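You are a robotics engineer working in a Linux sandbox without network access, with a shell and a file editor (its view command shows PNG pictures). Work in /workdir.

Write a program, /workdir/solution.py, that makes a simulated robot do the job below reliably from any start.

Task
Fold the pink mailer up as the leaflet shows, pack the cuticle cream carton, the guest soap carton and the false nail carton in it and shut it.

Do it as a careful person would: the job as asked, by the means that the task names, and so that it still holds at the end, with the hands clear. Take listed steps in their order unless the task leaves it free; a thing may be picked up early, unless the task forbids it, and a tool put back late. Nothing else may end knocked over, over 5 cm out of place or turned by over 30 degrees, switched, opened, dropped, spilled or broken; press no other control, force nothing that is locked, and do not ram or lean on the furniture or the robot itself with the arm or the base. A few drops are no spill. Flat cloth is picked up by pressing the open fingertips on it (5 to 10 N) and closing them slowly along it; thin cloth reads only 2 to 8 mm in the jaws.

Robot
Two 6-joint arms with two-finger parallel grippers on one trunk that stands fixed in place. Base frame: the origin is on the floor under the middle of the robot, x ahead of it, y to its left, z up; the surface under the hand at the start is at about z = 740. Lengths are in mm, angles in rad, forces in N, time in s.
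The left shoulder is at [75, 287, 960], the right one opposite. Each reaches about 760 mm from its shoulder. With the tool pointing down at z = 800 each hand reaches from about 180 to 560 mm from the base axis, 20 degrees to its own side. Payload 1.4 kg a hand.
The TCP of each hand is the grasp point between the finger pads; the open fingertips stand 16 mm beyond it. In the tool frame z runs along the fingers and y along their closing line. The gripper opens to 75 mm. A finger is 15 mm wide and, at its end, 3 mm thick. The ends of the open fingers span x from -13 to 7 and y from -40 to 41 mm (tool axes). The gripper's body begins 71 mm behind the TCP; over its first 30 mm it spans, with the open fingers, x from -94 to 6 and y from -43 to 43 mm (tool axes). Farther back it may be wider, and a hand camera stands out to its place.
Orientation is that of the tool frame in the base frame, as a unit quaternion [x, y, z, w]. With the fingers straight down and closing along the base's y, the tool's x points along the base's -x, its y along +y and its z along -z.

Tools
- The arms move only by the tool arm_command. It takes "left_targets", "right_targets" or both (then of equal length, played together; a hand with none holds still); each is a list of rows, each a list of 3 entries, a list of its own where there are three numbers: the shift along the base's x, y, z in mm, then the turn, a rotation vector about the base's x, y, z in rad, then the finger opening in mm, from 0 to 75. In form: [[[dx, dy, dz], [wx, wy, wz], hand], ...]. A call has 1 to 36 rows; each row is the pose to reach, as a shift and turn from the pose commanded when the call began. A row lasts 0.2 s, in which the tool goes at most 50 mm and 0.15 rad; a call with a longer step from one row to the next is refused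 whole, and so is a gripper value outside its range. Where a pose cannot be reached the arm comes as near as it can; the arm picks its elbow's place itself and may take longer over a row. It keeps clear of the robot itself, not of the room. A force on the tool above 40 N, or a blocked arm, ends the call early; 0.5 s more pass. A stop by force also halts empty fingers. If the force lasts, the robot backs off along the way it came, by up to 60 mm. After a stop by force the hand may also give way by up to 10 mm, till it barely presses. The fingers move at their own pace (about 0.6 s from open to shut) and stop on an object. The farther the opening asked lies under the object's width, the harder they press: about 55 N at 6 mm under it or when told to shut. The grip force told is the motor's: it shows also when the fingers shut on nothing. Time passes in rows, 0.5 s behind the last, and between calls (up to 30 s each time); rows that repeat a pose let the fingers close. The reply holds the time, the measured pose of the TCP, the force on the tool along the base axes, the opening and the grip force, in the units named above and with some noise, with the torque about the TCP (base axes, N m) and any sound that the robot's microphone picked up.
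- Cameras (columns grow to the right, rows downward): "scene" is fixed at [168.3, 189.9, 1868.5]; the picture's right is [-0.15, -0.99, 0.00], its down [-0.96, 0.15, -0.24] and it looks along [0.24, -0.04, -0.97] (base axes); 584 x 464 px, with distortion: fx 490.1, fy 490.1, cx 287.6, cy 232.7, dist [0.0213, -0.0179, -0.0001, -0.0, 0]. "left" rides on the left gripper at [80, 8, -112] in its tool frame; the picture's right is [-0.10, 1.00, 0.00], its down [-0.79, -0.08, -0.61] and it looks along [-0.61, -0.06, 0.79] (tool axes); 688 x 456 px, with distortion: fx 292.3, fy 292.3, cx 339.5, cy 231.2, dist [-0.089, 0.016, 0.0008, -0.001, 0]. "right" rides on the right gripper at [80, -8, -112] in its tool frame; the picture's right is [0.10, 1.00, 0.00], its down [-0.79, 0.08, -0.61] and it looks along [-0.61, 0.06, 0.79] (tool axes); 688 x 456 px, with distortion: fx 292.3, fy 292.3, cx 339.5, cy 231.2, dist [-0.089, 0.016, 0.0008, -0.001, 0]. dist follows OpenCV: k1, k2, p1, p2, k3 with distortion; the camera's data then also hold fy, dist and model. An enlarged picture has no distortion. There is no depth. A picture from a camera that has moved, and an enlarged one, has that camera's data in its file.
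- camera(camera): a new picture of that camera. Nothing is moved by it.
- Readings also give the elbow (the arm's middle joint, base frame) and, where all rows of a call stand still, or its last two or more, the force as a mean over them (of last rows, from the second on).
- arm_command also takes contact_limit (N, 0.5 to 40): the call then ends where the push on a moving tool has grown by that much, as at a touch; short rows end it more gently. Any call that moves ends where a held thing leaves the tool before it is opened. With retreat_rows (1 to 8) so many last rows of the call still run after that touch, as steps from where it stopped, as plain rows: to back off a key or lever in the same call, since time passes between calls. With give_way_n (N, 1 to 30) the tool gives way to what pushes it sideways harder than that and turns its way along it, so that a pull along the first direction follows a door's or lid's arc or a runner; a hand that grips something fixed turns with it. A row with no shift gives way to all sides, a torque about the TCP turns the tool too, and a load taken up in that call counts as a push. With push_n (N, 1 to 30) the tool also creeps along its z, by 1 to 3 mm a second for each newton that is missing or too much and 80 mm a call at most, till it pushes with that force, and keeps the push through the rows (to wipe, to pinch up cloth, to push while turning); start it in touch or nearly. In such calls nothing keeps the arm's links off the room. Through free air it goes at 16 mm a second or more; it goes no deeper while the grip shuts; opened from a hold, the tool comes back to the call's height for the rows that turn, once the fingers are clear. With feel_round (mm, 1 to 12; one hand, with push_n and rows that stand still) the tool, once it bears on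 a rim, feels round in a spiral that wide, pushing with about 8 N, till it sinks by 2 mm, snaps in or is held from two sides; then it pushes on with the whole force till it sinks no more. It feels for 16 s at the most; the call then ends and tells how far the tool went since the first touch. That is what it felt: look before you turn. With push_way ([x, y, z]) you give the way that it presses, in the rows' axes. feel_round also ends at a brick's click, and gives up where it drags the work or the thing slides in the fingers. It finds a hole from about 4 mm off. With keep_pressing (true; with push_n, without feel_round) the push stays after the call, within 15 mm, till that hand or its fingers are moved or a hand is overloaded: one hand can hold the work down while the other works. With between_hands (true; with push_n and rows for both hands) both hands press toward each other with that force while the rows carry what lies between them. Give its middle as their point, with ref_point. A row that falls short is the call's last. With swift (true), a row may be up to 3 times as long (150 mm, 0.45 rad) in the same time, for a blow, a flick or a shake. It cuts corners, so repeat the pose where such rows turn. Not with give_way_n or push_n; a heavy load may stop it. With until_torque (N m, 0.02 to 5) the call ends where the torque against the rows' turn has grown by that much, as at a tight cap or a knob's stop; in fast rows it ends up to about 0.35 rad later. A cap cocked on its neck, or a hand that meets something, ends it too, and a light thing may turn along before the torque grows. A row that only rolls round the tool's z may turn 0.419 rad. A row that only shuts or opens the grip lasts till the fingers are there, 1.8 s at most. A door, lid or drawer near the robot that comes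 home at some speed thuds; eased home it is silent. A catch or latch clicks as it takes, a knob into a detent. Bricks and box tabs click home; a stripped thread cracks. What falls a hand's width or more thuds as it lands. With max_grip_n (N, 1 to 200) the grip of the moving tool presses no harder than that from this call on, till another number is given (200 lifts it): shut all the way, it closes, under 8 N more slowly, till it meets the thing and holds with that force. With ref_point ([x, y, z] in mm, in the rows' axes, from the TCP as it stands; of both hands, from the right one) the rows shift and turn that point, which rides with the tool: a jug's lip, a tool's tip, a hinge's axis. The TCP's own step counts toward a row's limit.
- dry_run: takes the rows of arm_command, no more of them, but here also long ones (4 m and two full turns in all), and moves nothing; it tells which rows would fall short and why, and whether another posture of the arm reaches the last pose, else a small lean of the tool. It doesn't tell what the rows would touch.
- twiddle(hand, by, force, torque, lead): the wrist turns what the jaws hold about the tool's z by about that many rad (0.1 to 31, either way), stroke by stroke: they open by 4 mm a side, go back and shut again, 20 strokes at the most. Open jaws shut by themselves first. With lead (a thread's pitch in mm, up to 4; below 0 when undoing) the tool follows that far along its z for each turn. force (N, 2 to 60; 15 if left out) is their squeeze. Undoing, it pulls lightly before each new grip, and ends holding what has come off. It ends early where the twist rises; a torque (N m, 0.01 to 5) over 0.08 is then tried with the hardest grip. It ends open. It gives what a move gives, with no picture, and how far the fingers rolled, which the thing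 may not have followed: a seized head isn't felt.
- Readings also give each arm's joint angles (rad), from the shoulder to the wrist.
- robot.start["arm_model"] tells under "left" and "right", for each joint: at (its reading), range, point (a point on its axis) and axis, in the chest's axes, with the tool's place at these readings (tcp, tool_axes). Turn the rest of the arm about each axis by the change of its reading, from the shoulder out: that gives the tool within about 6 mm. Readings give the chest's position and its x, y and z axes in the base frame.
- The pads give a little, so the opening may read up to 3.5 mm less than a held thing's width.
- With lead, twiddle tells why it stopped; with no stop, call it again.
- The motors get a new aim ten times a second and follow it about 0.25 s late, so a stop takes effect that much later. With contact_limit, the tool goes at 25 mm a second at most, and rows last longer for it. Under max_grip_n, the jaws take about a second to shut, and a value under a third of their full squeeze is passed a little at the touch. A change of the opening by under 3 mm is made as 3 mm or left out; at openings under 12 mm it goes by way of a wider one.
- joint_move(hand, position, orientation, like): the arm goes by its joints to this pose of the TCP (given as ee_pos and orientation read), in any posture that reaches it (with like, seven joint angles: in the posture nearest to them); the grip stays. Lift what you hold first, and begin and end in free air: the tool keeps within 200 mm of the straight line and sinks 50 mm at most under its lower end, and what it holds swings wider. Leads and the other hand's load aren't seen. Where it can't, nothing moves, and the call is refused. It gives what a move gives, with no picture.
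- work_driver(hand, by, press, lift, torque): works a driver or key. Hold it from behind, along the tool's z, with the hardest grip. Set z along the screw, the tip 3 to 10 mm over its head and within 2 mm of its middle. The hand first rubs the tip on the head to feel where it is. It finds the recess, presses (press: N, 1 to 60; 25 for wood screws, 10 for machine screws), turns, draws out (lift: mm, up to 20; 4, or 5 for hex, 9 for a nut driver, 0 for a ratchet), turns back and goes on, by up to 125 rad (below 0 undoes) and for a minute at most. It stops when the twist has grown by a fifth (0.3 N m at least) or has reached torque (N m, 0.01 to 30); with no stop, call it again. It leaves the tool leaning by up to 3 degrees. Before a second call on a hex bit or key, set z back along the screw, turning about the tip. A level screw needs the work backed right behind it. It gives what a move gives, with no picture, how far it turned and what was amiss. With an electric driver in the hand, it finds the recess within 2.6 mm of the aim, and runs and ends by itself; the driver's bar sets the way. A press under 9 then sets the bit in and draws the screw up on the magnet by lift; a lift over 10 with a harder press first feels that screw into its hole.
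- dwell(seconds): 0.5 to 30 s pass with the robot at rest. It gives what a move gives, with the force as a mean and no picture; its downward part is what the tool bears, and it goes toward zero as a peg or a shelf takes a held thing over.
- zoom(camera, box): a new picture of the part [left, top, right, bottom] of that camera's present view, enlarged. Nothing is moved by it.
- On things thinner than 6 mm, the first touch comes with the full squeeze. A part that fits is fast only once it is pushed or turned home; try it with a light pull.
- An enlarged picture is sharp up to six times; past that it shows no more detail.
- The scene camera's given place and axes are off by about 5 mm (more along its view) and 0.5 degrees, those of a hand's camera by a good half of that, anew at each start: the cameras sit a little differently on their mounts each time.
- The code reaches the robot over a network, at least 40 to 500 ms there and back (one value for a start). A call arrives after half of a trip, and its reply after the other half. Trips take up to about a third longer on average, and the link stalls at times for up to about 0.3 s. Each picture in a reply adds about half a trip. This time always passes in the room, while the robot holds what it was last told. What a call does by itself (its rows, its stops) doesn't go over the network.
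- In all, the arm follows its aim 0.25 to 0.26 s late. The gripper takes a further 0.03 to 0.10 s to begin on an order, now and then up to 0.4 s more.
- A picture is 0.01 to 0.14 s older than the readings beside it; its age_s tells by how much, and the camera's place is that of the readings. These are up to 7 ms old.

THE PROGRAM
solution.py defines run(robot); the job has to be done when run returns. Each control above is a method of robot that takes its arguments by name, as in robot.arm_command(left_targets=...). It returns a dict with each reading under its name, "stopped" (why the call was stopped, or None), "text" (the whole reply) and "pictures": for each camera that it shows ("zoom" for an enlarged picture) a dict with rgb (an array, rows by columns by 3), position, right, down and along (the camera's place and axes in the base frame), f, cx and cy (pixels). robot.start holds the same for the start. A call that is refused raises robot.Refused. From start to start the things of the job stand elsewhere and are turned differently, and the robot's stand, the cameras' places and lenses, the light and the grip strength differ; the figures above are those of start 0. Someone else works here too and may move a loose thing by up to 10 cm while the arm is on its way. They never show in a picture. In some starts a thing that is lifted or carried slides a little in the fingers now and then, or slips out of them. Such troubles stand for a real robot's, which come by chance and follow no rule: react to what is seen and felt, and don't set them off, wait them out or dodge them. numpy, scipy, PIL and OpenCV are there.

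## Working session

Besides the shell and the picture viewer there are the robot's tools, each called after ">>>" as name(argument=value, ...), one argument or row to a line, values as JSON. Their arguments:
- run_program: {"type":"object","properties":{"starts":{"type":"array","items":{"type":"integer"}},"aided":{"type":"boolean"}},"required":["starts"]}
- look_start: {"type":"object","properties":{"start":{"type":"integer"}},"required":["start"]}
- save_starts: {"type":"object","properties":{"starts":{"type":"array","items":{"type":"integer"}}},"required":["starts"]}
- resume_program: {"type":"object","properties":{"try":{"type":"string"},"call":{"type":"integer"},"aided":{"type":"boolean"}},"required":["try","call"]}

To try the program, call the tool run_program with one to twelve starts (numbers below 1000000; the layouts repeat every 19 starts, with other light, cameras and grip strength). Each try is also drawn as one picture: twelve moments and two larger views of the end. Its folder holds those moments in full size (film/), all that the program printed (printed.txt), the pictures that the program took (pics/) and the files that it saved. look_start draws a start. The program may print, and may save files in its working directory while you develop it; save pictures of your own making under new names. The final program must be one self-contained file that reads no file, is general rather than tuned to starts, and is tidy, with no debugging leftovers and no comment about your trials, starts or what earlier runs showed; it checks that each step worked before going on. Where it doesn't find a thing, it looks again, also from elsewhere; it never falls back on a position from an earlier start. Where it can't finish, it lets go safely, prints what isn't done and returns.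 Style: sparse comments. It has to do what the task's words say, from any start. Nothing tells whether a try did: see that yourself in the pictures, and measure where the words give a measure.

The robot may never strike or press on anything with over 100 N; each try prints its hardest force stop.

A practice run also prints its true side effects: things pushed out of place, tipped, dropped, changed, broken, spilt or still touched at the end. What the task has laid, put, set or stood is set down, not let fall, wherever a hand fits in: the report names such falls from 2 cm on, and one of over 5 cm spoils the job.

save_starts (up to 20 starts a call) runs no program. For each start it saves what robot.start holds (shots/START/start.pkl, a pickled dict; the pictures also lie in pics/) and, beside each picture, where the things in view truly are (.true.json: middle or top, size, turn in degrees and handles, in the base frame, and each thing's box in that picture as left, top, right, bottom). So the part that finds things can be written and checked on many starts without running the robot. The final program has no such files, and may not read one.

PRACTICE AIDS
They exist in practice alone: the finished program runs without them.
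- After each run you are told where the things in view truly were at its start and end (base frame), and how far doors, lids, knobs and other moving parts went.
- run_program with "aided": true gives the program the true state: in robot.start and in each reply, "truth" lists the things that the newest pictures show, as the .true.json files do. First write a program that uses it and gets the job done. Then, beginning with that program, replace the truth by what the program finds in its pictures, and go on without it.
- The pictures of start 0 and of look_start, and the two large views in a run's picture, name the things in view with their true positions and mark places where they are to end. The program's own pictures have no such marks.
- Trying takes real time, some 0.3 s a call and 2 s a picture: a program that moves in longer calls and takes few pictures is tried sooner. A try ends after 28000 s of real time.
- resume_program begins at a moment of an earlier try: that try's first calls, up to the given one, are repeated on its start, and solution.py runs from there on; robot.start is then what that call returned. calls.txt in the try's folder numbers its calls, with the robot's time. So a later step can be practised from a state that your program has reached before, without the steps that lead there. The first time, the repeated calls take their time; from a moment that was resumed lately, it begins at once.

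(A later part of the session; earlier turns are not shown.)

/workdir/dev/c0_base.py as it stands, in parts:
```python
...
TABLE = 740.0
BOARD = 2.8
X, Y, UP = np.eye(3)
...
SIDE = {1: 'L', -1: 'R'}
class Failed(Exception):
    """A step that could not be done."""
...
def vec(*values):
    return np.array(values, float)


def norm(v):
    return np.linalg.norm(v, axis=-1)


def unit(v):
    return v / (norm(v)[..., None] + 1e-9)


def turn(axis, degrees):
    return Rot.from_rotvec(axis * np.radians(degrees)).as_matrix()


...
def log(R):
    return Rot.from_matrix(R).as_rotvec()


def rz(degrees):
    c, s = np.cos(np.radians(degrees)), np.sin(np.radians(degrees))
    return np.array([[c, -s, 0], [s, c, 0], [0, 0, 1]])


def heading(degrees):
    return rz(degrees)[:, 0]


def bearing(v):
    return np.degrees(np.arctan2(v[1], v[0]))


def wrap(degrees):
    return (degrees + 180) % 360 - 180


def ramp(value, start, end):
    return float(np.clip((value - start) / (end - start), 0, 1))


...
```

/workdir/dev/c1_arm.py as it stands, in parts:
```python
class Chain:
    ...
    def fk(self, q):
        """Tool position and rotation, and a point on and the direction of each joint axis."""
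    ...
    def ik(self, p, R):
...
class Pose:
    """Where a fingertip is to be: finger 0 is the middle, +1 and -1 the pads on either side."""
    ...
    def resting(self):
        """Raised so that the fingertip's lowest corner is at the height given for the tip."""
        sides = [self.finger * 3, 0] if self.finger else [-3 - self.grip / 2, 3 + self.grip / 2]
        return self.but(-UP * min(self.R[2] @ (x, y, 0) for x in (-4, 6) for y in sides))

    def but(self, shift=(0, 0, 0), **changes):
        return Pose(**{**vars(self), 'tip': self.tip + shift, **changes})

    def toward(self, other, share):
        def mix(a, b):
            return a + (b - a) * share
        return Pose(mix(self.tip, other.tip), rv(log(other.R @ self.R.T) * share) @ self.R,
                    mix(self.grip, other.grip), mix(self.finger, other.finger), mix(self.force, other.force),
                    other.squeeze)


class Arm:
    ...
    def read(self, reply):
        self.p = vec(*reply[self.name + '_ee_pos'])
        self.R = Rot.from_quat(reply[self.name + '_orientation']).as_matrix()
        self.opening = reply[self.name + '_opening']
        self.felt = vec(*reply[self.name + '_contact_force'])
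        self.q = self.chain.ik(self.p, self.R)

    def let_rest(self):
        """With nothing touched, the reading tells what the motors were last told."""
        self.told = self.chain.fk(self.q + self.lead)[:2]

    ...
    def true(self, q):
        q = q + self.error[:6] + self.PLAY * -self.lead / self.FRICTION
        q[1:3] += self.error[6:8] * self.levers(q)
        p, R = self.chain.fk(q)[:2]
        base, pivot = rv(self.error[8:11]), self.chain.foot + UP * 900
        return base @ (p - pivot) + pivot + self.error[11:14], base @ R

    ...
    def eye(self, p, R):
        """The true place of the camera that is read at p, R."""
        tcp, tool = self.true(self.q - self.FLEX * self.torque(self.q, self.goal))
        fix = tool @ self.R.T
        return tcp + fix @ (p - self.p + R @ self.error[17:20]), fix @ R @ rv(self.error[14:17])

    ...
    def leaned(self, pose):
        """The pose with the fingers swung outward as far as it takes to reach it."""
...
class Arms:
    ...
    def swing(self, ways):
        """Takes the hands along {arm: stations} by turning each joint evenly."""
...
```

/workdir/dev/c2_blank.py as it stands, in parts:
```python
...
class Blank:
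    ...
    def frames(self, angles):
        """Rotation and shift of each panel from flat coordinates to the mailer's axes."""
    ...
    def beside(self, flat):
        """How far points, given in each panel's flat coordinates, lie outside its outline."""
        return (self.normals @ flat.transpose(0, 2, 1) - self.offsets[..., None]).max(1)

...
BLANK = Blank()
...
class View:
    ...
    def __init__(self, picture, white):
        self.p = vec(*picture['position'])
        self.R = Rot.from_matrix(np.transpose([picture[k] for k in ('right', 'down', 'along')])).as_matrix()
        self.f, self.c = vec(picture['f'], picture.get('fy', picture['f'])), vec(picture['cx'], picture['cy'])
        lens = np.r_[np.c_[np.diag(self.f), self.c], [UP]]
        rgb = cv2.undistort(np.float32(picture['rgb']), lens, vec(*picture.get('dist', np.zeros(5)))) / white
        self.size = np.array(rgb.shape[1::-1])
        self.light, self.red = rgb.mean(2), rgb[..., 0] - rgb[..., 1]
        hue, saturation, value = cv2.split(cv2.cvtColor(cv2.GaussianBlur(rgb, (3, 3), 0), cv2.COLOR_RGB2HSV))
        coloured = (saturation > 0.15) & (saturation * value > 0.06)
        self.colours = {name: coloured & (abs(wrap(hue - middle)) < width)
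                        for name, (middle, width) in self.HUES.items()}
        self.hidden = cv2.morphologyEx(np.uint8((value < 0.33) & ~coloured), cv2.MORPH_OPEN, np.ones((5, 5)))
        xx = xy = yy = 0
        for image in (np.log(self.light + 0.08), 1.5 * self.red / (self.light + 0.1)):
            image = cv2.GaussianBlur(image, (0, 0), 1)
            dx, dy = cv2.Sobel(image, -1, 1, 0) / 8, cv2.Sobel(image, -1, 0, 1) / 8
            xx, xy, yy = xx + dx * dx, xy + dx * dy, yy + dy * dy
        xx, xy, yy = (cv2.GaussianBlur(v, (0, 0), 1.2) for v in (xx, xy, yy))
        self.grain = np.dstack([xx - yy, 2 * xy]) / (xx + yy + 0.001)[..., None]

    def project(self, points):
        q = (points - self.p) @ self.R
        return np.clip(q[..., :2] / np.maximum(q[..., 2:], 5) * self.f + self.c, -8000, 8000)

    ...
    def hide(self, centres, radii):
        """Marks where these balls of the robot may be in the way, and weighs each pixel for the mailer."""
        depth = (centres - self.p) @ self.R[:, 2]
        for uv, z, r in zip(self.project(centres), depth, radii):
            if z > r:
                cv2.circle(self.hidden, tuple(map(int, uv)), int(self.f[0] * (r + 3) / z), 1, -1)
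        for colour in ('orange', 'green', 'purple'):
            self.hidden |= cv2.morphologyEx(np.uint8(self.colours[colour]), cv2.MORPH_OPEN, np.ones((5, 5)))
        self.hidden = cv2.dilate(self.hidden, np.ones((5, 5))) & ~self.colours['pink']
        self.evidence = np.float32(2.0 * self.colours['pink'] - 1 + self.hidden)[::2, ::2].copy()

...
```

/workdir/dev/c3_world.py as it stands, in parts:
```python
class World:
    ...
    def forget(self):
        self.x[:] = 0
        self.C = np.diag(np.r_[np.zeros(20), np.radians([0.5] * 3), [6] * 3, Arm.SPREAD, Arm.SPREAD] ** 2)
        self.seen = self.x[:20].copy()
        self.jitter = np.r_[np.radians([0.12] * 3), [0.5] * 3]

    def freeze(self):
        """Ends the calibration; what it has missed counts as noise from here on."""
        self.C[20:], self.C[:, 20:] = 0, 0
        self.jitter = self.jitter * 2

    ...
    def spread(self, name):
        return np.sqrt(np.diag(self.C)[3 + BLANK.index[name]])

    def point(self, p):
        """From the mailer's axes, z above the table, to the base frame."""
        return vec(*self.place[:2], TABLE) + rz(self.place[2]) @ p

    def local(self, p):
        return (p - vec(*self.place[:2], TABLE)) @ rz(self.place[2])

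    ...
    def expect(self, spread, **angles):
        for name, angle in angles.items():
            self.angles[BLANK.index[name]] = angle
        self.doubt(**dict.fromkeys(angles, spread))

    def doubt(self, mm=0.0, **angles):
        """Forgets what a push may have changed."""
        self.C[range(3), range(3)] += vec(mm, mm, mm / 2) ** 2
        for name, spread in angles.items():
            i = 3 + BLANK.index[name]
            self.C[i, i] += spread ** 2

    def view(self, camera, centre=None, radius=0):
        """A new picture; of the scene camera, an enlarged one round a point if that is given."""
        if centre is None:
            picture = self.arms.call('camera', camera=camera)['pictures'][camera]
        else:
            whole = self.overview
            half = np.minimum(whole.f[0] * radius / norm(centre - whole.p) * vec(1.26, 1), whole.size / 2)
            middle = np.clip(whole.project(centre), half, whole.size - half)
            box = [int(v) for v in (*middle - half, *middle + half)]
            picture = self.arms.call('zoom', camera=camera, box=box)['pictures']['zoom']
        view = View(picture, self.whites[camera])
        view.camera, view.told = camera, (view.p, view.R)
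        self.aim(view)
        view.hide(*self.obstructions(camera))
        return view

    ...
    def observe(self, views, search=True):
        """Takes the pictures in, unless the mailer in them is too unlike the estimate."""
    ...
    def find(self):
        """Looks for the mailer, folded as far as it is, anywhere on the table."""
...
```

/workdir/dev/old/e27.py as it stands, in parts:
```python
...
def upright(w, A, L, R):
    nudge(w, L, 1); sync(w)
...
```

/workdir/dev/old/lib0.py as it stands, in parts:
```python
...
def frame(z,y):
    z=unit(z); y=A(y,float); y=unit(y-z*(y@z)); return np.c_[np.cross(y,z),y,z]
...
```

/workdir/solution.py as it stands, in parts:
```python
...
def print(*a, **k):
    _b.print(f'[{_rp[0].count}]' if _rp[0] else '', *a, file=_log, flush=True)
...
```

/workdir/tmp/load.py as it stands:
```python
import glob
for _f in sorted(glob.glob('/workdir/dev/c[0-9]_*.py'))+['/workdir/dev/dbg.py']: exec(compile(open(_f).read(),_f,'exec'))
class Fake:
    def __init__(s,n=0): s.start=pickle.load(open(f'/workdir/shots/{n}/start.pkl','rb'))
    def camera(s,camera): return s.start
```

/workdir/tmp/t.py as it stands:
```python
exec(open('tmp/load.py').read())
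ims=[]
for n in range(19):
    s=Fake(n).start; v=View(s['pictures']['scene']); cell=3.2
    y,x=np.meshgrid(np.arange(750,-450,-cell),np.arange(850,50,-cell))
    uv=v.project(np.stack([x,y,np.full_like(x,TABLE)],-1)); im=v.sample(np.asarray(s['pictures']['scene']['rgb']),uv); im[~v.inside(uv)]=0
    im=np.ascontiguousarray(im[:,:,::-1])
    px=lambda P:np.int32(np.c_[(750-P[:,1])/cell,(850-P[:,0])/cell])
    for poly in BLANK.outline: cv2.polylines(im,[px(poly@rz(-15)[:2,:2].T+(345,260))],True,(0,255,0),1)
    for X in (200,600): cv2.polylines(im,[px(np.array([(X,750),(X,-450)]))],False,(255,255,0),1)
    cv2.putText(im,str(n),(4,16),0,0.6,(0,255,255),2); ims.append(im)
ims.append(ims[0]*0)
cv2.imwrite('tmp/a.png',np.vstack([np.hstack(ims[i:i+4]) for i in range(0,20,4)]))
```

```bash
cd /workdir && python3 - <<'P'
s=open('dev/c2_blank.py').read()
s=s.replace("self.hidden = cv2.morphologyEx(np.uint8((value < 0.33) & ~coloured), cv2.MORPH_OPEN, np.ones((5, 5)))","self.robot = cv2.morphologyEx(np.uint8((value < 0.33) & ~coloured), cv2.MORPH_OPEN, np.ones((5, 5)))")
s=s.replace("""                cv2.circle(self.hidden, tuple(map(int, uv)), int(self.f[0] * (r + 3) / z), 1, -1)
        for colour in ('orange', 'green', 'purple'):
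            self.hidden |= cv2.morphologyEx(np.uint8(self.colours[colour]), cv2.MORPH_OPEN, np.ones((5, 5)))
        self.hidden = cv2.dilate(self.hidden, np.ones((5, 5))) & ~self.colours['pink']
""","""                cv2.circle(self.robot, tuple(map(int, uv)), int(self.f[0] * (r + 3) / z), 1, -1)
        cartons = np.uint8(self.colours['orange'] | self.colours['green'] | self.colours['purple'])
        cartons = cv2.morphologyEx(cartons, cv2.MORPH_OPEN, np.ones((5, 5)))
        self.hidden = cv2.dilate(self.robot | cartons, np.ones((5, 5))) & ~self.colours['pink']
""")
open('dev/c2_blank.py','w').write(s)
P
cat > dev/c4_room.py <<'P'
def spheres(arm, q, grip, load=False):
    """Centres and radii of balls that stand for a hand, its camera and its forearm."""
    balls = [(x, s * (grip / 2 + 1.5 + 0.2 * d), 18 - d, 1.5 + 0.2 * d)
             for d in range(0, 63, 9) for s in (1, -1)
             for x in np.linspace(5 - 0.2 * d, 6 + 0.2 * d - np.interp(d, (0, 17, 35, 53, 62), (10, 27, 42, 69, 98)),
                                  2 + d // 20)]
    balls += [(x, y, z, 8) for x in np.linspace(-87, -1, 6) for y in np.linspace(-45, 45, 6) for z in (-78, -94)]
    balls += [(-44, 0, z, 35) for z in (-110, -140, -170)]
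    balls += [(81, 0, -118, 34), (40, 0, -137, 18), (10, 0, -137, 18)]
    if load:
        balls += [(x, 0, 10 + x * 0.45, 22) for x in (-28, 0, 28)]
    balls = np.array(balls)
    p, R = arm.true(q)
    joints = arm.chain.fk(q)[2]
    links = np.r_[np.linspace(joints[2], joints[3], 6), joints[4:5]]
    return np.r_[p + balls[:, :3] @ R.T, links], np.r_[balls[:, 3], [38] * 5, 45, 42]


class Room:
    """Finds ways for a hand past the mailer, the table with the cartons, the trunk and the other arm."""

    MARGIN = vec(16, 25, 10, 18)

    def __init__(self, hand, load=False):
        self.bench, self.arm, self.load = hand.bench, hand.arm, load
        self.frames = self.bench.frames()
        other = hand.other.arm
        self.other = spheres(other, other.q, other.opening)
        self.cartons = [carton.p[:2] for carton in self.bench.cartons if carton.p is not None]

    def gaps(self, q, grip):
        points, radii = spheres(self.arm, q, grip, self.load)
        R, t = self.frames
        flat = (points - t[:, None]) @ R
        mailer = np.hypot(np.maximum(BLANK.beside(flat), 0), flat[..., 2]).min(0)
        ground = TABLE + np.interp(cdist(points[:, :2], self.cartons).min(1), (50, 110), (23, 0)) if self.cartons else TABLE
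        trunk = np.max([points[:, 0] - 168, points[:, 2] - 865, abs(points[:, 1]) - 260], axis=0)
        other = (cdist(points, self.other[0]) - self.other[1]).min(1)
        return (np.array([mailer, points[:, 2] - ground, trunk, other]) - radii).min(1)

    def stations(self, pose):
        away = heading(bearing(pose.tip - self.bench.point(X * 30)))
        side = Y * np.sign(self.arm.chain.foot[1])
        front = -heading(self.bench.place[2])
        for shift in (UP * 45, pose.R[:, 2] * -60, UP * 100, UP * 170, away * 50 + UP * 20, away * 100 + UP * 60,
                      away * 170 + UP * 90, side * 90 + UP * 70, side * 180 + UP * 90, side * 260 + UP * 120,
                      front * 50 + UP * 80, front * 60 + side * 110 + UP * 110):
            yield self.arm.leaned(pose.but(shift, force=(0, 0, 0)))

    def way(self, goal):
        """The shortest clear chain of even joint moves to the goal."""
        arm = self.arm
        if not arm.reaches(goal, slack=0.01):
            raise Failed(f'the {arm.name} hand cannot reach {goal.tip.round()}')
        ends = [arm.goal, goal]
        home = Pose(arm.chain.foot * (1, 1.3, 0) + (280, 0, TABLE + 170), aimed())
        poses = ends + [pose.but(grip=goal.grip, finger=goal.finger, squeeze=goal.squeeze)
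                        for pose in (*self.stations(arm.goal), *self.stations(goal), home) if arm.reaches(pose)]
        joints = np.array([arm.joints(pose) for pose in poses])
        length = norm((joints[:, None] - joints) * (2, 2, 2, 1, 1, 0.5)) + 0.1
        at_ends = [(pose.tcp, self.gaps(q, pose.grip) - 2) for pose, q in zip(ends, joints)]

        def clear(i, j, margin):
            for share in np.random.default_rng(0).permutation(np.linspace(0, 1, int(length[i, j] * 14) + 3)):
                q = joints[i] + share * (joints[j] - joints[i])
                tcp = arm.true(q)[0]
                need = np.min([margin] + [gaps + 0.15 * norm(tcp - p) for p, gaps in at_ends], axis=0)
                if (self.gaps(q, poses[i].grip + share * (poses[j].grip - poses[i].grip)) < need).any():
                    return False
            return True

        for margin in (self.MARGIN, self.MARGIN / 3):
            queue, done = [(0, 0, [0])], set()
            while queue:
                _, cost, way = heapq.heappop(queue)
                last = way[-1]
                if last in done or last and not clear(way[-2], last, margin):
                    continue
                if last == 1:
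                    return [poses[i] for i in way[1:]]
                done.add(last)
                for i in set(range(len(poses))) - done:
                    heapq.heappush(queue, (cost + length[last, i] + length[i, 1], cost + length[last, i], way + [i]))
        raise Failed(f'the {arm.name} hand finds no clear way')


P
cat > dev/c5_carton.py <<'P'
class Carton:
    """A carton and its place in the base frame; its x runs along its length."""

    FOOT = TABLE + 3.5

    def __init__(self, name, colour, size):
        self.name, self.colour, self.size = name, colour, vec(*size)
        self.p, self.R = None, np.eye(3)

    def corners(self, p=None, R=None):
        p, R = (self.p, self.R) if p is None else (p, R)
        return p + (np.array(list(product((-0.5, 0.5), repeat=3))) * self.size) @ R.T

    def blobs(self, view):
        mask = cv2.morphologyEx(np.uint8(view.colours[self.colour]), cv2.MORPH_OPEN, np.ones((2, 2)))
        mask = cv2.morphologyEx(mask, cv2.MORPH_CLOSE, np.ones((5, 5)))
        hulls = map(cv2.convexHull, cv2.findContours(mask, cv2.RETR_EXTERNAL, cv2.CHAIN_APPROX_SIMPLE)[0])
        return [hull for hull in hulls if cv2.contourArea(hull) > 40]

    def shape(self, view, p, R):
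        hull = cv2.convexHull(np.int32(view.project(self.corners(p, R)) * 8))
        return cv2.fillConvexPoly(np.zeros(view.light.shape, np.uint8), hull, 1, shift=3)

    def match(self, view, blobs, posed, steps, starts=((0, 0, 0),)):
        """The best of the poses posed(a, b, c), and how alike that and the blobs are."""
        colour = np.zeros(view.light.shape, np.uint8)
        cv2.fillPoly(colour, blobs, 1)
        clear = np.uint8(1) - (colour | view.robot | view.colours['pink'])

        def score(x):
            shape = self.shape(view, *posed(*x))
            return cv2.countNonZero(shape & colour) - cv2.countNonZero(shape & clear)

        best, x = max((score(x), x) for x in starts)
        for scale in (1, 0.5, 0.25, 0.12):
            for _ in range(12):
                tried = max((score(y), tuple(y)) for y in x + scale * np.r_[np.diag(steps), -np.diag(steps)])
                if tried[0] <= best + 2:
                    break
                best, x = tried
        return best / max(colour.sum(), 0.5 * self.shape(view, *posed(*x)).sum(), 1), *posed(*x)

    def locate(self, view, foot=FOOT):
        """Finds the carton lying anywhere in the picture."""
        found = []
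        for blob in self.blobs(view):
            p = view.lift(vec(*cv2.minAreaRect(blob)[0]), foot + self.size[2] / 2)
            area = cv2.contourArea(blob) * (norm(p - view.p) / view.f[0]) ** 2
            if 120 < p[0] < 680 and abs(p[1]) < 460 and 350 < area < 7000:
                share, p, R = self.match(view, [blob], lambda x, y, a: (p + (x, y, 0), rz(a)), (5, 5, 8),
                                         [(0, 0, a) for a in range(0, 180, 15)])
                if share > 0.55:
                    found.append((share - (0 if self.p is None else norm(p - self.p) / 1000), p, R))
        if found:
            _, self.p, self.R = max(found, key=lambda f: f[0])
        return bool(found)

    def follow(self, view, held=False):
        """Finds the carton near where it is thought to be: lying, or between the fingers."""
        def posed(a, b, angle):
            if held:
                return self.p + self.R @ (a, 0, b), self.R @ turn(Y, angle)
            return self.p + (a, b, 0), rz(angle) @ self.R

        shape = self.shape(view, self.p, self.R)
        blobs = [blob for blob in self.blobs(view) if (cv2.fillConvexPoly(0 * shape, blob, 1) & shape).any()]
        share, p, R = self.match(view, blobs, posed, (3, 3, 3))
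        if share > 0.6:
            self.p, self.R = p, R
        return share > 0.6


P
cat > dev/c6_bench.py <<'P'
class Hand:
    """One hand, moved in the mailer's axes."""

    def __init__(self, bench, arm, home, lookouts):
        self.bench, self.arms, self.arm, self.home, self.lookouts = bench, bench.arms, arm, home, lookouts
        self.name, self.pinching = arm.name, False

    @property
    def other(self):
        return self.bench.right if self is self.bench.left else self.bench.left

    @property
    def holding(self):
        return self.pinching or self.arm.goal.force.any()

    @property
    def goal(self):
        return self.bench.unplaced(self.arm.goal)

    def now(self, like=None):
        return self.bench.unplaced(self.arm.now(like and self.bench.placed(like)))

    def placed(self, pose):
        return self.arm.leaned(self.bench.placed(pose))

    def reaches(self, *poses):
        return self.arm.reaches(*map(self.placed, poses))

    def move(self, *poses, speed=35.0, **options):
        self.arms.move({self.arm: list(map(self.placed, poses))}, speed, **options)

    def track(self, poses, speed, every=2, limit=14):
        """Follows the poses, making up on the way for what the soft joints lose sideways."""
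        extra = np.zeros(3)
        for i in range(0, len(poses), every):
            part = poses[i:i + every]
            self.move(*(pose.but(extra) for pose in part), speed=speed)
            extra += 0.7 * (part[-1].tip - self.now().tip) * (1, 1, 0)
            extra *= limit / max(limit, norm(extra))

    def settle(self):
        """Brings a hand that touches nothing onto its goal."""
        arm = self.arm
        for _ in range(3):
            if not 1 < norm(arm.now().tip - arm.goal.tip) < 15:
                break
            arm.told = arm.chain.fk(arm.chain.ik(*arm.told) - 0.7 * (arm.joints(arm.goal) - arm.q))[:2]
            self.arms.move({arm: [arm.goal]})

    def go(self, pose, load=False):
        self.arms.swing({self.arm: Room(self, load).way(self.placed(pose))})

    def approach(self, pose):
        """Goes to a pose short of the mailer and looks that the mailer is still there."""
        self.free()
        if not self.other.holding:
            self.other.park()
        for _ in range(3):
            self.go(pose)
            self.bench.look(self)
            if norm(self.now().tip - pose.tip) < 15:
                self.move(pose, pose)
                return self.settle()
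        raise Failed('the mailer does not stay in its place')

    def land(self, pose, newtons):
        """Sets the fingertips down where the pose says and presses."""
        self.move(pose.but(UP * 8), pose.but(UP * 8))
        self.settle()
        free = max(self.arm.felt[2], 0)
        self.move(pose.but(UP * 2), pose, speed=3)
        for _ in range(10):
            if self.arm.felt[2] > free + 6:
                tip = self.now(pose.but(force=-UP * self.arm.felt[2])).tip
                return self.move(pose.but(tip=tip, force=-UP * newtons))
            self.move(self.goal.but(-UP * 1.5))
        raise Failed(f'the {self.name} hand finds nothing to press on')

    def insist(self, way, **options):
        """Pushes on along a way until the fingertip has got as far as its goal."""
        target = self.goal.tip
        for _ in range(3):
            short = (target - self.now().tip) @ way
            if short > 1:
                self.move(self.goal.but(way * min(short, 8)), **options)

    def hold(self, pose, newtons):
        """Holds the mailer down with the fingertips."""
        pose = pose.resting()
        if not self.holding or norm(self.goal.tip - pose.tip) > 25:
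            self.approach(pose.but(UP * 45))
            self.land(pose, newtons)

    def pinch(self, pose, newtons, openings):
        """Takes a wall between the fingers from above."""
        self.approach(pose.but(UP * 50))
        self.move(pose, speed=10)
        self.settle()
        self.pinching = True
        self.move(*[pose.but(grip=0)] * 6, max_grip_n=newtons)
        if not openings[0] <= self.arm.opening <= openings[1]:
            raise Failed(f'the {self.name} hand has missed the wall')

    def leave(self, *shifts, speed=20, **changes):
        """Eases off whatever the fingers touch and draws back by the shifts."""
        at = self.now()
        self.move(at, *(at.but(shift, **changes) for shift in shifts), speed=speed)
        self.arm.let_rest()
        self.arm.goal = self.arm.now()

    def free(self):
        if self.pinching:
            self.move(self.now().but(grip=0), *[self.now().but(grip=34)] * 3)
            self.pinching = False
            self.leave(UP * 15, UP * 46 - X * 6)
        elif self.holding:
            self.leave(UP * 45)

    def back_out(self):
        """Returns to free air the way it came."""
        trail = [pose.but(force=(0, 0, 0), squeeze=0) for pose in self.arm.trail[::-1]]
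        if trail and not self.pinching:
            self.arms.move({self.arm: trail[:-1:2] + trail[-1:]}, 20)
            self.arm.let_rest()
            self.arm.trail = []

    def park(self):
        self.free()
        if norm(self.arm.goal.tip - self.home.tip) > 40:
            self.go(self.bench.unplaced(self.home))


class Bench(World):
    """The two hands at the table, with the mailer and the cartons."""

    def __init__(self, robot):
        super().__init__(robot)
        self.left = Hand(self, self.arms.left, Pose((230, 600, 930), aimed(60), 75),
                         [Pose((-55, 90, 125), aimed(-10, 15)), Pose((-10, 190, 110), aimed(-45, 10)),
                          Pose((-50, -10, 170), aimed(10, 10))])
        self.right = Hand(self, self.arms.right, Pose((290, -420, 930), aimed(-25), 75),
                          [Pose((-45, -100, 120), aimed(40, 20)), Pose((10, -160, 100), aimed(85, 20)),
                           Pose((-70, -40, 150), aimed(30, 30))])
        self.cartons = [Carton('cuticle cream carton', 'green', (90, 26, 18)),
                        Carton('guest soap carton', 'orange', (56, 36, 17)),
                        Carton('false nail carton', 'purple', (75, 34, 16))]
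        self.tray = np.zeros((0, 3))

    def placed(self, pose):
        Z = rz(self.place[2])
        return pose.but(tip=self.point(pose.tip), R=Z @ pose.R, force=Z @ pose.force)

    def unplaced(self, pose):
        Z = rz(-self.place[2])
        return pose.but(tip=self.local(pose.tip), R=Z @ pose.R, force=Z @ pose.force)

    def from_above(self):
        return self.view('scene', self.point(vec(40, 0, 40)), 260)

    def look(self, *hands):
        """Brings the estimate up to date; where the mailer is not as thought, looks for it afresh."""
        views = [self.view(hand.name) for hand in hands] + [self.from_above()]
        if not self.observe(views):
            self.doubt(15, **{name: 12 for name in BLANK.index if self.spread(name)})
            if not self.observe(views) and not (self.find() and self.observe(views)):
                raise Failed('the mailer cannot be made out')
        for hand in hands:
            hand.arm.goal = hand.arm.now()
        return views

    def survey(self, hand, *names):
        """Looks from one place after another until these hinges are known."""
        seen = False
        for pose in hand.lookouts:
            if seen and all(self.spread(name) < 4 for name in names):
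                break
            placed = hand.placed(pose)
            if hand.arm.reaches(placed) and Room(hand).gaps(hand.arm.joints(placed), 0).min() > 10:
                try:
                    hand.go(pose)
                    seen = self.look(hand)
                except Failed:
                    hand.back_out()
        if not seen:
            raise Failed('the mailer cannot be made out')

    def calibrate(self, hand, stations):
        """Learns an arm's errors from pictures of the flat mailer."""
        hand.other.park()
        for shift, angles in stations:
            pose = self.unplaced(Pose(self.point(0 * X) + shift, aimed(*angles)))
            if hand.reaches(pose):
                hand.go(pose)
                hand.move(pose)
                self.observe([self.view(hand.name)], search=False)
                hand.arm.goal = hand.arm.now()
        hand.park()
        if not self.observe([self.from_above()], search=False):
            raise Failed('the mailer was moved while it was measured')

    def seek(self, carton):
        """Finds a carton that is not where it was last seen."""
        near = vec(400, -150, TABLE) if carton.p is None else carton.p
        self.right.park()
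        if carton.locate(self.view('scene', near, 330)):
            return
        for x, y in ((400, -130), (430, -300), (330, 0), (330, 150)):
            self.right.go(self.unplaced(Pose((x, y, TABLE + 230), aimed(bearing((x - 60, y + 300))), 75)))
            if carton.locate(self.view('right')):
                return
        raise Failed(f'the {carton.name} cannot be found')

    def find_cartons(self):
        """The cartons lie in a row across the middle of their tray, which tells where that is."""
        for carton in self.cartons:
            self.seek(carton)
        middle = np.median([carton.p for carton in self.cartons], axis=0)
        R = min(self.cartons, key=lambda carton: norm(carton.p - middle)).R
        self.tray = middle + np.array(list(product((-80, 0, 80), (-100, 0, 100), (0,)))) @ R.T

    def clear_of_tray(self, x, y, yaw, gap):
        """The site, shifted to the left until the tray is this far to its right."""
        points = (self.tray - (x, y, 0)) @ rz(yaw)
        need = points[:, 1] + gap - np.maximum(abs(points[:, 0]) - 60, 0)
        return vec(x, y + np.clip(need.max() / heading(yaw)[0], 0, 70), yaw)

    def off(self, site, mm, degrees):
        return norm(site[:2] - self.place[:2]) > mm or abs(wrap(site[2] - self.place[2])) > degrees

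    def outward(self, hand, p):
        """A hand that faces away from its shoulder."""
        return aimed(bearing(self.point(p) - hand.arm.chain.foot) - self.place[2])

    def drag(self, shift):
        """Slides the mailer over the table under a fingertip."""
        hand, spot = self.left, vec(-14, 0, BOARD)
        on = Pose(spot, aimed(90) if self['back'] > 45 else self.outward(hand, spot))
        hand.approach(on.but(UP * 80 if self['front'] > 45 else UP * 40))
        hand.land(on, 7)
        shift = rz(-self.place[2]) @ np.r_[shift, 0]
        pull, push = hand.goal.but(force=unit(shift) * 4 - UP * 7), dict(push_n=7, push_way=[0, 0, -1])
        hand.move(pull, pull.but(shift), speed=12, **push)
        hand.insist(unit(shift), **push)
        moved = hand.now().tip - pull.tip
        hand.leave(UP * 80)
        self.place[:2] = self.point(moved)[:2]
        self.doubt(8)

    def swivel(self, degrees, middle):
        """Turns the mailer by pushing an edge that lies flat, so that its middle stays near a place."""
        hand, s = self.left, np.sign(degrees)
        centre, options = X * 50, []
        for panel, edge, way in (('innerL', vec(s * 46, 200, 0), -s * X), ('innerR', vec(-s * 46, -200, 0), s * X),
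                                 ('flap', vec(240, -s * 72, 0), s * Y)):
            lever = edge - centre - way * ((edge - centre) @ way)
            pivot = centre - lever * (125 / norm(lever)) ** 2
            for share in (1, 0.6, 0.3):
                path = [Pose(pivot + rz(a) @ (edge - 6 * way - pivot), self.outward(hand, edge),
                             force=2.5 * (rz(a) @ way - UP)) for a in np.linspace(0, share * degrees, 8)]
                drift = norm(self.point(pivot + rz(share * degrees) @ (centre - pivot))[:2] - middle)
                if (self.on(panel, *edge)[2] < 4 and hand.reaches(*path)
                        and all(self.point(pose.tip)[0] > 280 for pose in path)):
                    lean = max(norm(log(hand.placed(pose).R @ self.placed(pose).R.T)) for pose in path)
                    options.append((drift + 200 * (lean - share), share * degrees, pivot, way, path))
        if not options:
            raise Failed('no edge of the mailer can be pushed')
        _, degrees, pivot, way, path = min(options, key=lambda option: option[0])
        on = path[0].but(-10 * way, force=(0, 0, 0))
        hand.approach(on.but(UP * 40))
        hand.land(on, 3)
        hand.move(*(pose.but(UP * hand.goal.tip[2]) for pose in path), speed=8)
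        hand.leave(UP * 70 - rz(degrees) @ way * 10)
        self.place[:] = *self.point(pivot - rz(degrees) @ pivot)[:2], self.place[2] + degrees
        self.doubt(12)

    def lay(self, site, mm=22, degrees=6):
        """Brings the mailer to a site by pushing and dragging it."""
        for _ in range(14):
            if not self.off(site, mm, degrees):
                return
            mm, degrees = 7, 3
            self.right.park()
            angle = wrap(site[2] - self.place[2])
            middle = site[:2] + heading(site[2])[:2] * 50 + (vec(10, 50) if abs(angle) > 25 else 0)
            away = middle - self.point(X * 50)[:2]
            if abs(angle) > degrees and norm(away) < 70:
                self.swivel(np.clip(angle, -40, 40), middle)
            else:
                self.drag(away if abs(angle) > degrees else site[:2] - self.place[:2])
            self.survey(self.left)
        raise Failed('the mailer cannot be brought within reach')

    def carry(self, site):
        """Has the left hand hold the mailer at a site by its finished wall."""
        hand = self.left
        for _ in range(4):
            if not hand.pinching:
                hand.pinch(Pose((-27, 85, 34), aimed(0, 18), 34), 25, (6, 13))
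            at, far = hand.now().but(grip=0), self.off(site, 12, 4)
            if far:
                self.right.park()
                hand.move(at, at.but(UP * 12), speed=12)
                self.place[:] = site
                hand.move(at.but(UP * 12), at.but(UP * 12), speed=12)
                hand.settle()
                hand.move(at.but(UP * 2), speed=3)
                self.doubt(5)
            if far or not hand.goal.force.any():
                hand.move(at.but(force=-UP * 20), speed=3)
            if not far:
                return
            if hand.arm.opening < 6:
                hand.free()
                self.doubt(25)
            self.look()
        raise Failed('the mailer cannot be carried to its place')


P
cat > dev/c7_strokes.py <<'P'
def rest(bent):
    """The angle that a crease springs back to."""
    return max(0, 0.55 * (bent - 10))


class Arc:
    """The circle that a panel's edge follows about a level hinge, against a moment in N mm."""

    def __init__(self, hinge, out, radius, moment=0.0):
        self.pivot, self.out, self.radius, self.moment = vec(*hinge, BOARD / 2), out, radius, moment

    def way(self, angle):
        return self.out * np.cos(np.radians(angle)) + UP * np.sin(np.radians(angle))

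    def at(self, angle, short=0.0, behind=BOARD / 2):
        return self.pivot + (self.radius - short) * self.way(angle) - behind * self.way(angle + 90)

    def aimed(self, finger, lean, ahead=0.0):
        """A hand that closes in the arc's plane, that finger outermost, its tips swung inward by lean."""
        return turn(np.cross(UP, self.out), lean) @ aimed(bearing(self.out) - 90 * finger, ahead)


def peel(hand, arc, finger, lifts, inset, squeeze, ahead=0.0):
    """Pins a flat panel down at its hinge with one finger and levers its edge up with the other."""
    def pose(angle, grip, squeeze=0):
        return Pose(foot, arc.aimed(finger, 3 - angle, ahead), grip, -finger, -UP * 15, squeeze).resting()

    foot = arc.pivot - arc.out * inset + UP * BOARD / 2
    on = pose(0, 75).but(force=(0, 0, 0))
    hand.approach(on.but(UP * 40))
    hand.land(on, 15)
    foot = foot + hand.goal.tip - on.tip
    push, span = dict(push_n=20, push_way=[0, 0, -1]), arc.radius + inset
    for lift in lifts:
        hand.move(*[pose(0, span, 20)] * 7, max_grip_n=squeeze, **push)
        hand.move(pose(lift, span, 20), speed=6, **push)
        hand.move(pose(lift / 2, span, 20), pose(lift / 3, 75), pose(lift / 3, 75), pose(0, 75), speed=8, **push)
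    hand.leave(UP * 40)


def sweep(hand, arc, finger, start, top, end, leans, grips, depth, gap=6):
    """Sets a pad against a raised edge, swings that over to `top` and lets it back as far as `end`."""
    def pose(angle, share):
        lean = np.interp(angle, *leans)
        push = arc.way(angle + 90) - arc.way(angle) * np.interp(angle, (30, 70), (0.8, 0))
        return Pose(arc.at(angle) - depth * arc.way(max(90 - lean, angle)), arc.aimed(finger, lean),
                    np.interp(angle, *grips), finger, push * share * arc.moment / arc.radius)

    first = pose(start, 0).but(arc.out * gap)
    hand.approach(first.but(UP * 50))
    hand.move(first, first)
    hand.settle()
    hand.move(*[pose(start, 0.5)] * 3, speed=6)
    hand.move(*(pose(a, ramp(a, start - 20, start + 20)) for a in np.linspace(start, top, 30)), speed=12)
    if end < top:
        hand.move(*(pose(a, ramp(a, end, top)) for a in np.linspace(top, end, 12)), speed=20)
        hand.leave(arc.out * 6 + UP * (depth + 15))


def overbend(hand, pose, pushes):
    """Forces a wall over, step by step, until its ears give; then eases it back upright."""
    for angle, newtons in pushes:
        try:
            hand.move(pose(angle, newtons), speed=4)
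        except Blocked:
            break
    hand.move(*(pose(a, 4.5 * ramp(a, 85, 160)) for a in np.linspace(angle, 79, 14)), speed=12)


def flat_way(angle):
    return heading(angle)[:2]


def on_side(outer, top, inner, r):
    """Width and height of a point on the inner wall's outside, r from its hinge."""
    angle = outer + top + inner
    return (vec(88.3, BOARD / 2) + 63.1 * flat_way(outer) + 6.6 * flat_way(outer + top) + r * flat_way(angle)
            - BOARD / 2 * flat_way(angle + 90))


def side_pose(s, at, lean, grip, finger, force=(0, 0)):
    """A hand that closes across a side wall, its tips swung inward by lean; finger 1 is the outer one."""
    x, ahead = (-18, 22 + 0.6 * max(0, lean - 28)) if s > 0 else (-12, 28)
    return Pose((x, s * at[0], at[1]), turn(-s * X, lean) @ aimed(0, ahead), grip, finger * s,
                (0, s * force[0], force[1]))


def lift_side(hand, s, start):
    """Lifts a side flap by its peeled edge and curls it inward, so that its creases take a set."""
    def pose(outer, top, inner, push, inward=0.0):
        angle = outer + top + inner
        lean = np.interp(angle, (10, 80, 150), (32, 22, 30))
        at = on_side(outer, top, inner, 60.4) - np.interp(angle, (20, 90), (7, 13)) * flat_way(max(90 - lean, angle))
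        return side_pose(s, at, lean, np.interp(angle, (30, 70, 120), (50, 28, 16)), 1,
                         push * flat_way(angle + 90) - inward * flat_way(outer + 4))

    hook = pose(0, 0, start, 0, 2.5)
    on = hook.but(s * Y * 10 - UP * hook.tip[2], force=(0, 0, 0)).resting()
    hand.approach(on.but(UP * 40))
    hand.land(on, 4)
    level = UP * (hand.goal.tip[2] - on.tip[2])
    hand.move(on.but(level + UP), on.but(level + UP))
    hand.settle()
    hand.move(*[hook.but(UP * (hand.goal.tip[2] - hook.tip[2]))] * 3, speed=5)
    hand.move(*(pose(a, a / 12, start + a / 12, min(1.3, a / 12), 2.5 * ramp(a, 45, 15)).but(level)
                for a in np.linspace(2, 88, 16)), speed=9)
    hand.move(*(pose(90, top, 20 + top / 6, 2.7) for top in np.linspace(10, 60, 7)), speed=7)
    hand.move(*(pose(*state) for state in np.linspace((90, 60, 30, 2.7), (38, 22, 12, 0), 10)), speed=12)
    hand.leave(s * Y * 25 + UP * 20)


def roll_side(hand, s, outer, top, inner):
    """Stands the outer wall up and rolls the inner one down, the other finger propping the outer wall."""
    def pose(outer, top, inner, lean, force, r=28, grip=None):
        at = on_side(outer, top, inner, r)
        return side_pose(s, at, lean, grip or (91.2 - at[0]) / np.cos(np.radians(lean)), -1, force)

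    first = pose(outer, top, inner, 55, (0, 0), grip=45)
    hand.approach(first.but(s * Y * 30 + UP * 30))
    hand.move(*[first.but(s * Y * 12)] * 2)
    hand.settle()
    rise = [pose(a, top + 8 * k, inner + 5 * k, 55, k * 2.4 * flat_way(a + 105), grip=45)
            for a, k in zip(np.linspace(outer, 88, 8), np.minimum(np.arange(8) / 3, 1))]
    for part in (rise,
                 [pose(90, 45, 23, 43, (-2.5, -3.5)), pose(90, 58, 27, 30, (-2.5, -4))],
                 [pose(90, 72, 28, 22, (-2.5, -4)), pose(90, 88, 30, 12, (-2.5, -4))],
                 [pose(90, 92, 45, 5, (-3, -3.5), 30), pose(90, 92, 60, 0, (-4, -3), 34)],
                 [pose(90, 92, 70, 0, (-5, -2), 34), pose(90, 92, 80, 0, (-6, -2), 34)]):
        hand.move(*part, speed=6, max_grip_n=30)


def seat_side(hand, s):
    """Pinches the rolled wall low down, draws its tab into the slot and presses its top flat."""
    astride = side_pose(s, (80, 30), 0, 29, 0)
    hand.move(astride, astride, *[astride.but(-UP * 13)] * 2, speed=4)
    hand.settle()
    low = astride.but(s * Y * 5 - UP * 13, grip=0)
    hand.move(*[low] * 7, max_grip_n=36)
    for squeeze, sink in ((15, 4), (8, 8)):
        hand.move(hand.goal, hand.goal, *[low.but(-UP * sink, force=(0, s * 3, -1.7 * squeeze))] * 3,
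                  speed=2, max_grip_n=squeeze)
    hand.move(hand.now().but(grip=0), *[hand.now().but(grip=30)] * 4)
    on = side_pose(s, (72, 66), 38, 0, 0).but(X * 10)
    hand.move(hand.goal.but(UP * 74), on.but(UP * 18), on.but(UP * 18))
    hand.move(on.but(UP * 7), on.but(UP * 7))
    hand.settle()
    hand.move(on, on.but(force=-UP * 10), speed=4)
    hand.move(on.but(-UP * 2, force=-UP * 19))
    hand.move(on.but(UP * 16), on.but(UP * 18, R=astride.R))


P
cat > dev/c8_job.py <<'P'
class Job(Bench):
    """Each step names its next action from what was last seen, or None once it is done."""

    def __init__(self, robot):
        super().__init__(robot)
        self.steps = [('measuring the mailer', 'next_measure'),
                      ('standing up the back wall', 'next_back'),
                      ('standing up the front wall', 'next_front'),
                      ('folding the left side', 'next_side', 1),
                      ('folding the right side', 'next_side', -1),
                      *((f'packing the {carton.name}', 'next_pack', i) for i, carton in enumerate(self.cartons)),
                      ('folding the wings and shutting the lid', 'next_shut')]
        self.tries, self.attempt = {}, 0
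        self.measured, self.locked = False, set()

    def work(self):
        self.arms.swing({hand.arm: [hand.home] for hand in (self.left, self.right)})
        while self.steps:
            self.advance()

    def advance(self):
        _, choice, *arguments = self.steps[0]
        action = getattr(self, choice)(*arguments)
        if not action:
            return self.steps.pop(0)
        self.attempt = self.tries[action] = self.tries.get(action, -1) + 1
        if self.attempt > 3:
            raise Failed(f'{action[0].__name__.replace("_", " ")} failed four times')
        try:
            action[0](*action[1:])
        except Failed as trouble:
            print(f'Trying again: {trouble}.')
            self.recover()

    def clear(self):
        """Lets go of everything and takes both hands away."""
        for hand in sorted((self.left, self.right), key=lambda hand: hand.holding):
            for step in (hand.free if hand.holding else hand.back_out, hand.park):
                try:
                    step()
                except Failed:
                    hand.pinching = False

    def recover(self):
        self.clear()
        if self.measured:
            loose = [name for name in BLANK.index if self.spread(name)]
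            self.doubt(12, **dict.fromkeys(loose, 15))
            for hand in (self.left, self.right):
                try:
                    self.survey(hand)
                    hand.park()
                except Failed:
                    self.clear()

    def next_measure(self):
        return None if self.measured else (self.measure,)

    def measure(self):
        self.forget()
        if not self.find():
            raise Failed('the flat mailer cannot be found')
        self.find_cartons()
        self.calibrate(self.left, [((30, 0, 200), (0, 0, 0)), ((30, 30, 110), (-50, 10, 0)),
                                   ((20, 0, 100), (40, 10, 0)), ((30, -60, 80), (-20, 10, 30))])
        self.lay(self.flat_site(), 7, 3)
        self.calibrate(self.left, [((60, 0, 90), (0, 25, -25)), ((30, -60, 80), (-20, 10, 30)),
                                   ((-30, 0, 70), (-80, 0, 20)), ((0, 60, 70), (70, 0, -20)),
                                   ((80, 0, 70), (-10, 20, 0)), ((10, 70, 80), (-15, 25, -48))])
        self.calibrate(self.right, [((20, -150, 150), (60, 15, 0)), ((20, -90, 100), (30, 20, 25)),
                                    ((0, -80, 100), (100, 28, -20)), ((20, -20, 90), (70, 42, 0)),
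                                    ((0, -120, 70), (0, 5, 30)), ((20, -60, 80), (135, 15, -38)),
                                    ((10, -90, 80), (15, 28, 50))])
        self.freeze()
        self.measured = True

    def flat_site(self):
        return self.clear_of_tray(345, 260, -15, 238)

    def hold_flap(self):
        self.lay(self.flat_site())
        self.right.hold(Pose((0, -187, BOARD), aimed(90, 35), 75), 24)

    def next_back(self):
        if self['back'] < 20:
            return (self.peel_front if self['front'] < 8 else self.tip_floor),
        if self['back'] < 83:
            return (self.swing_back if self['back'] < 58 else self.force_back),

    def peel_front(self):
        self.lay(self.flat_site())
        peel(self.left, Arc((-51.5, -45), -X, 62.1), 1, (20, 36), 6, 10)
        self.expect(6, front=13)
        self.doubt(3)
        self.survey(self.left, 'front')

    def tip_floor(self):
        """Creases the back wall by lifting the floor against it, for the lid's far edge is out of reach."""
        self.lay(self.flat_site())
        self.right.hold(Pose((97, -55, BOARD), aimed(100, 42)), 24)
        arc = Arc((51.5, -45), -X, 162, 380)
        start = 1 + np.degrees(np.arcsin((self.on('front', -113.6, 0)[2] - BOARD / 2) / arc.radius))
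        sweep(self.left, arc, 1, start, 88, 22, ((0, 60), (3, 10)), ((20, 50), (75, 14)), 11)
        self.left.move(self.left.goal.but(Y * 60 + UP * 50))
        self.left.park()
        self.right.leave(UP * 70)
        arc = Arc((51.5, -60), -X, 55)
        self.right.move(*(Pose(arc.at(a, 0, 0), aimed(90, 40)) for a in (70, 45, 30, 15, 8)), speed=12)
        self.right.leave(UP * 40)
        self.expect(10, back=34)
        self.doubt(8, front=5, lid=3)
        self.survey(self.left, 'back')

    def swing_back(self):
        self.hold_flap()
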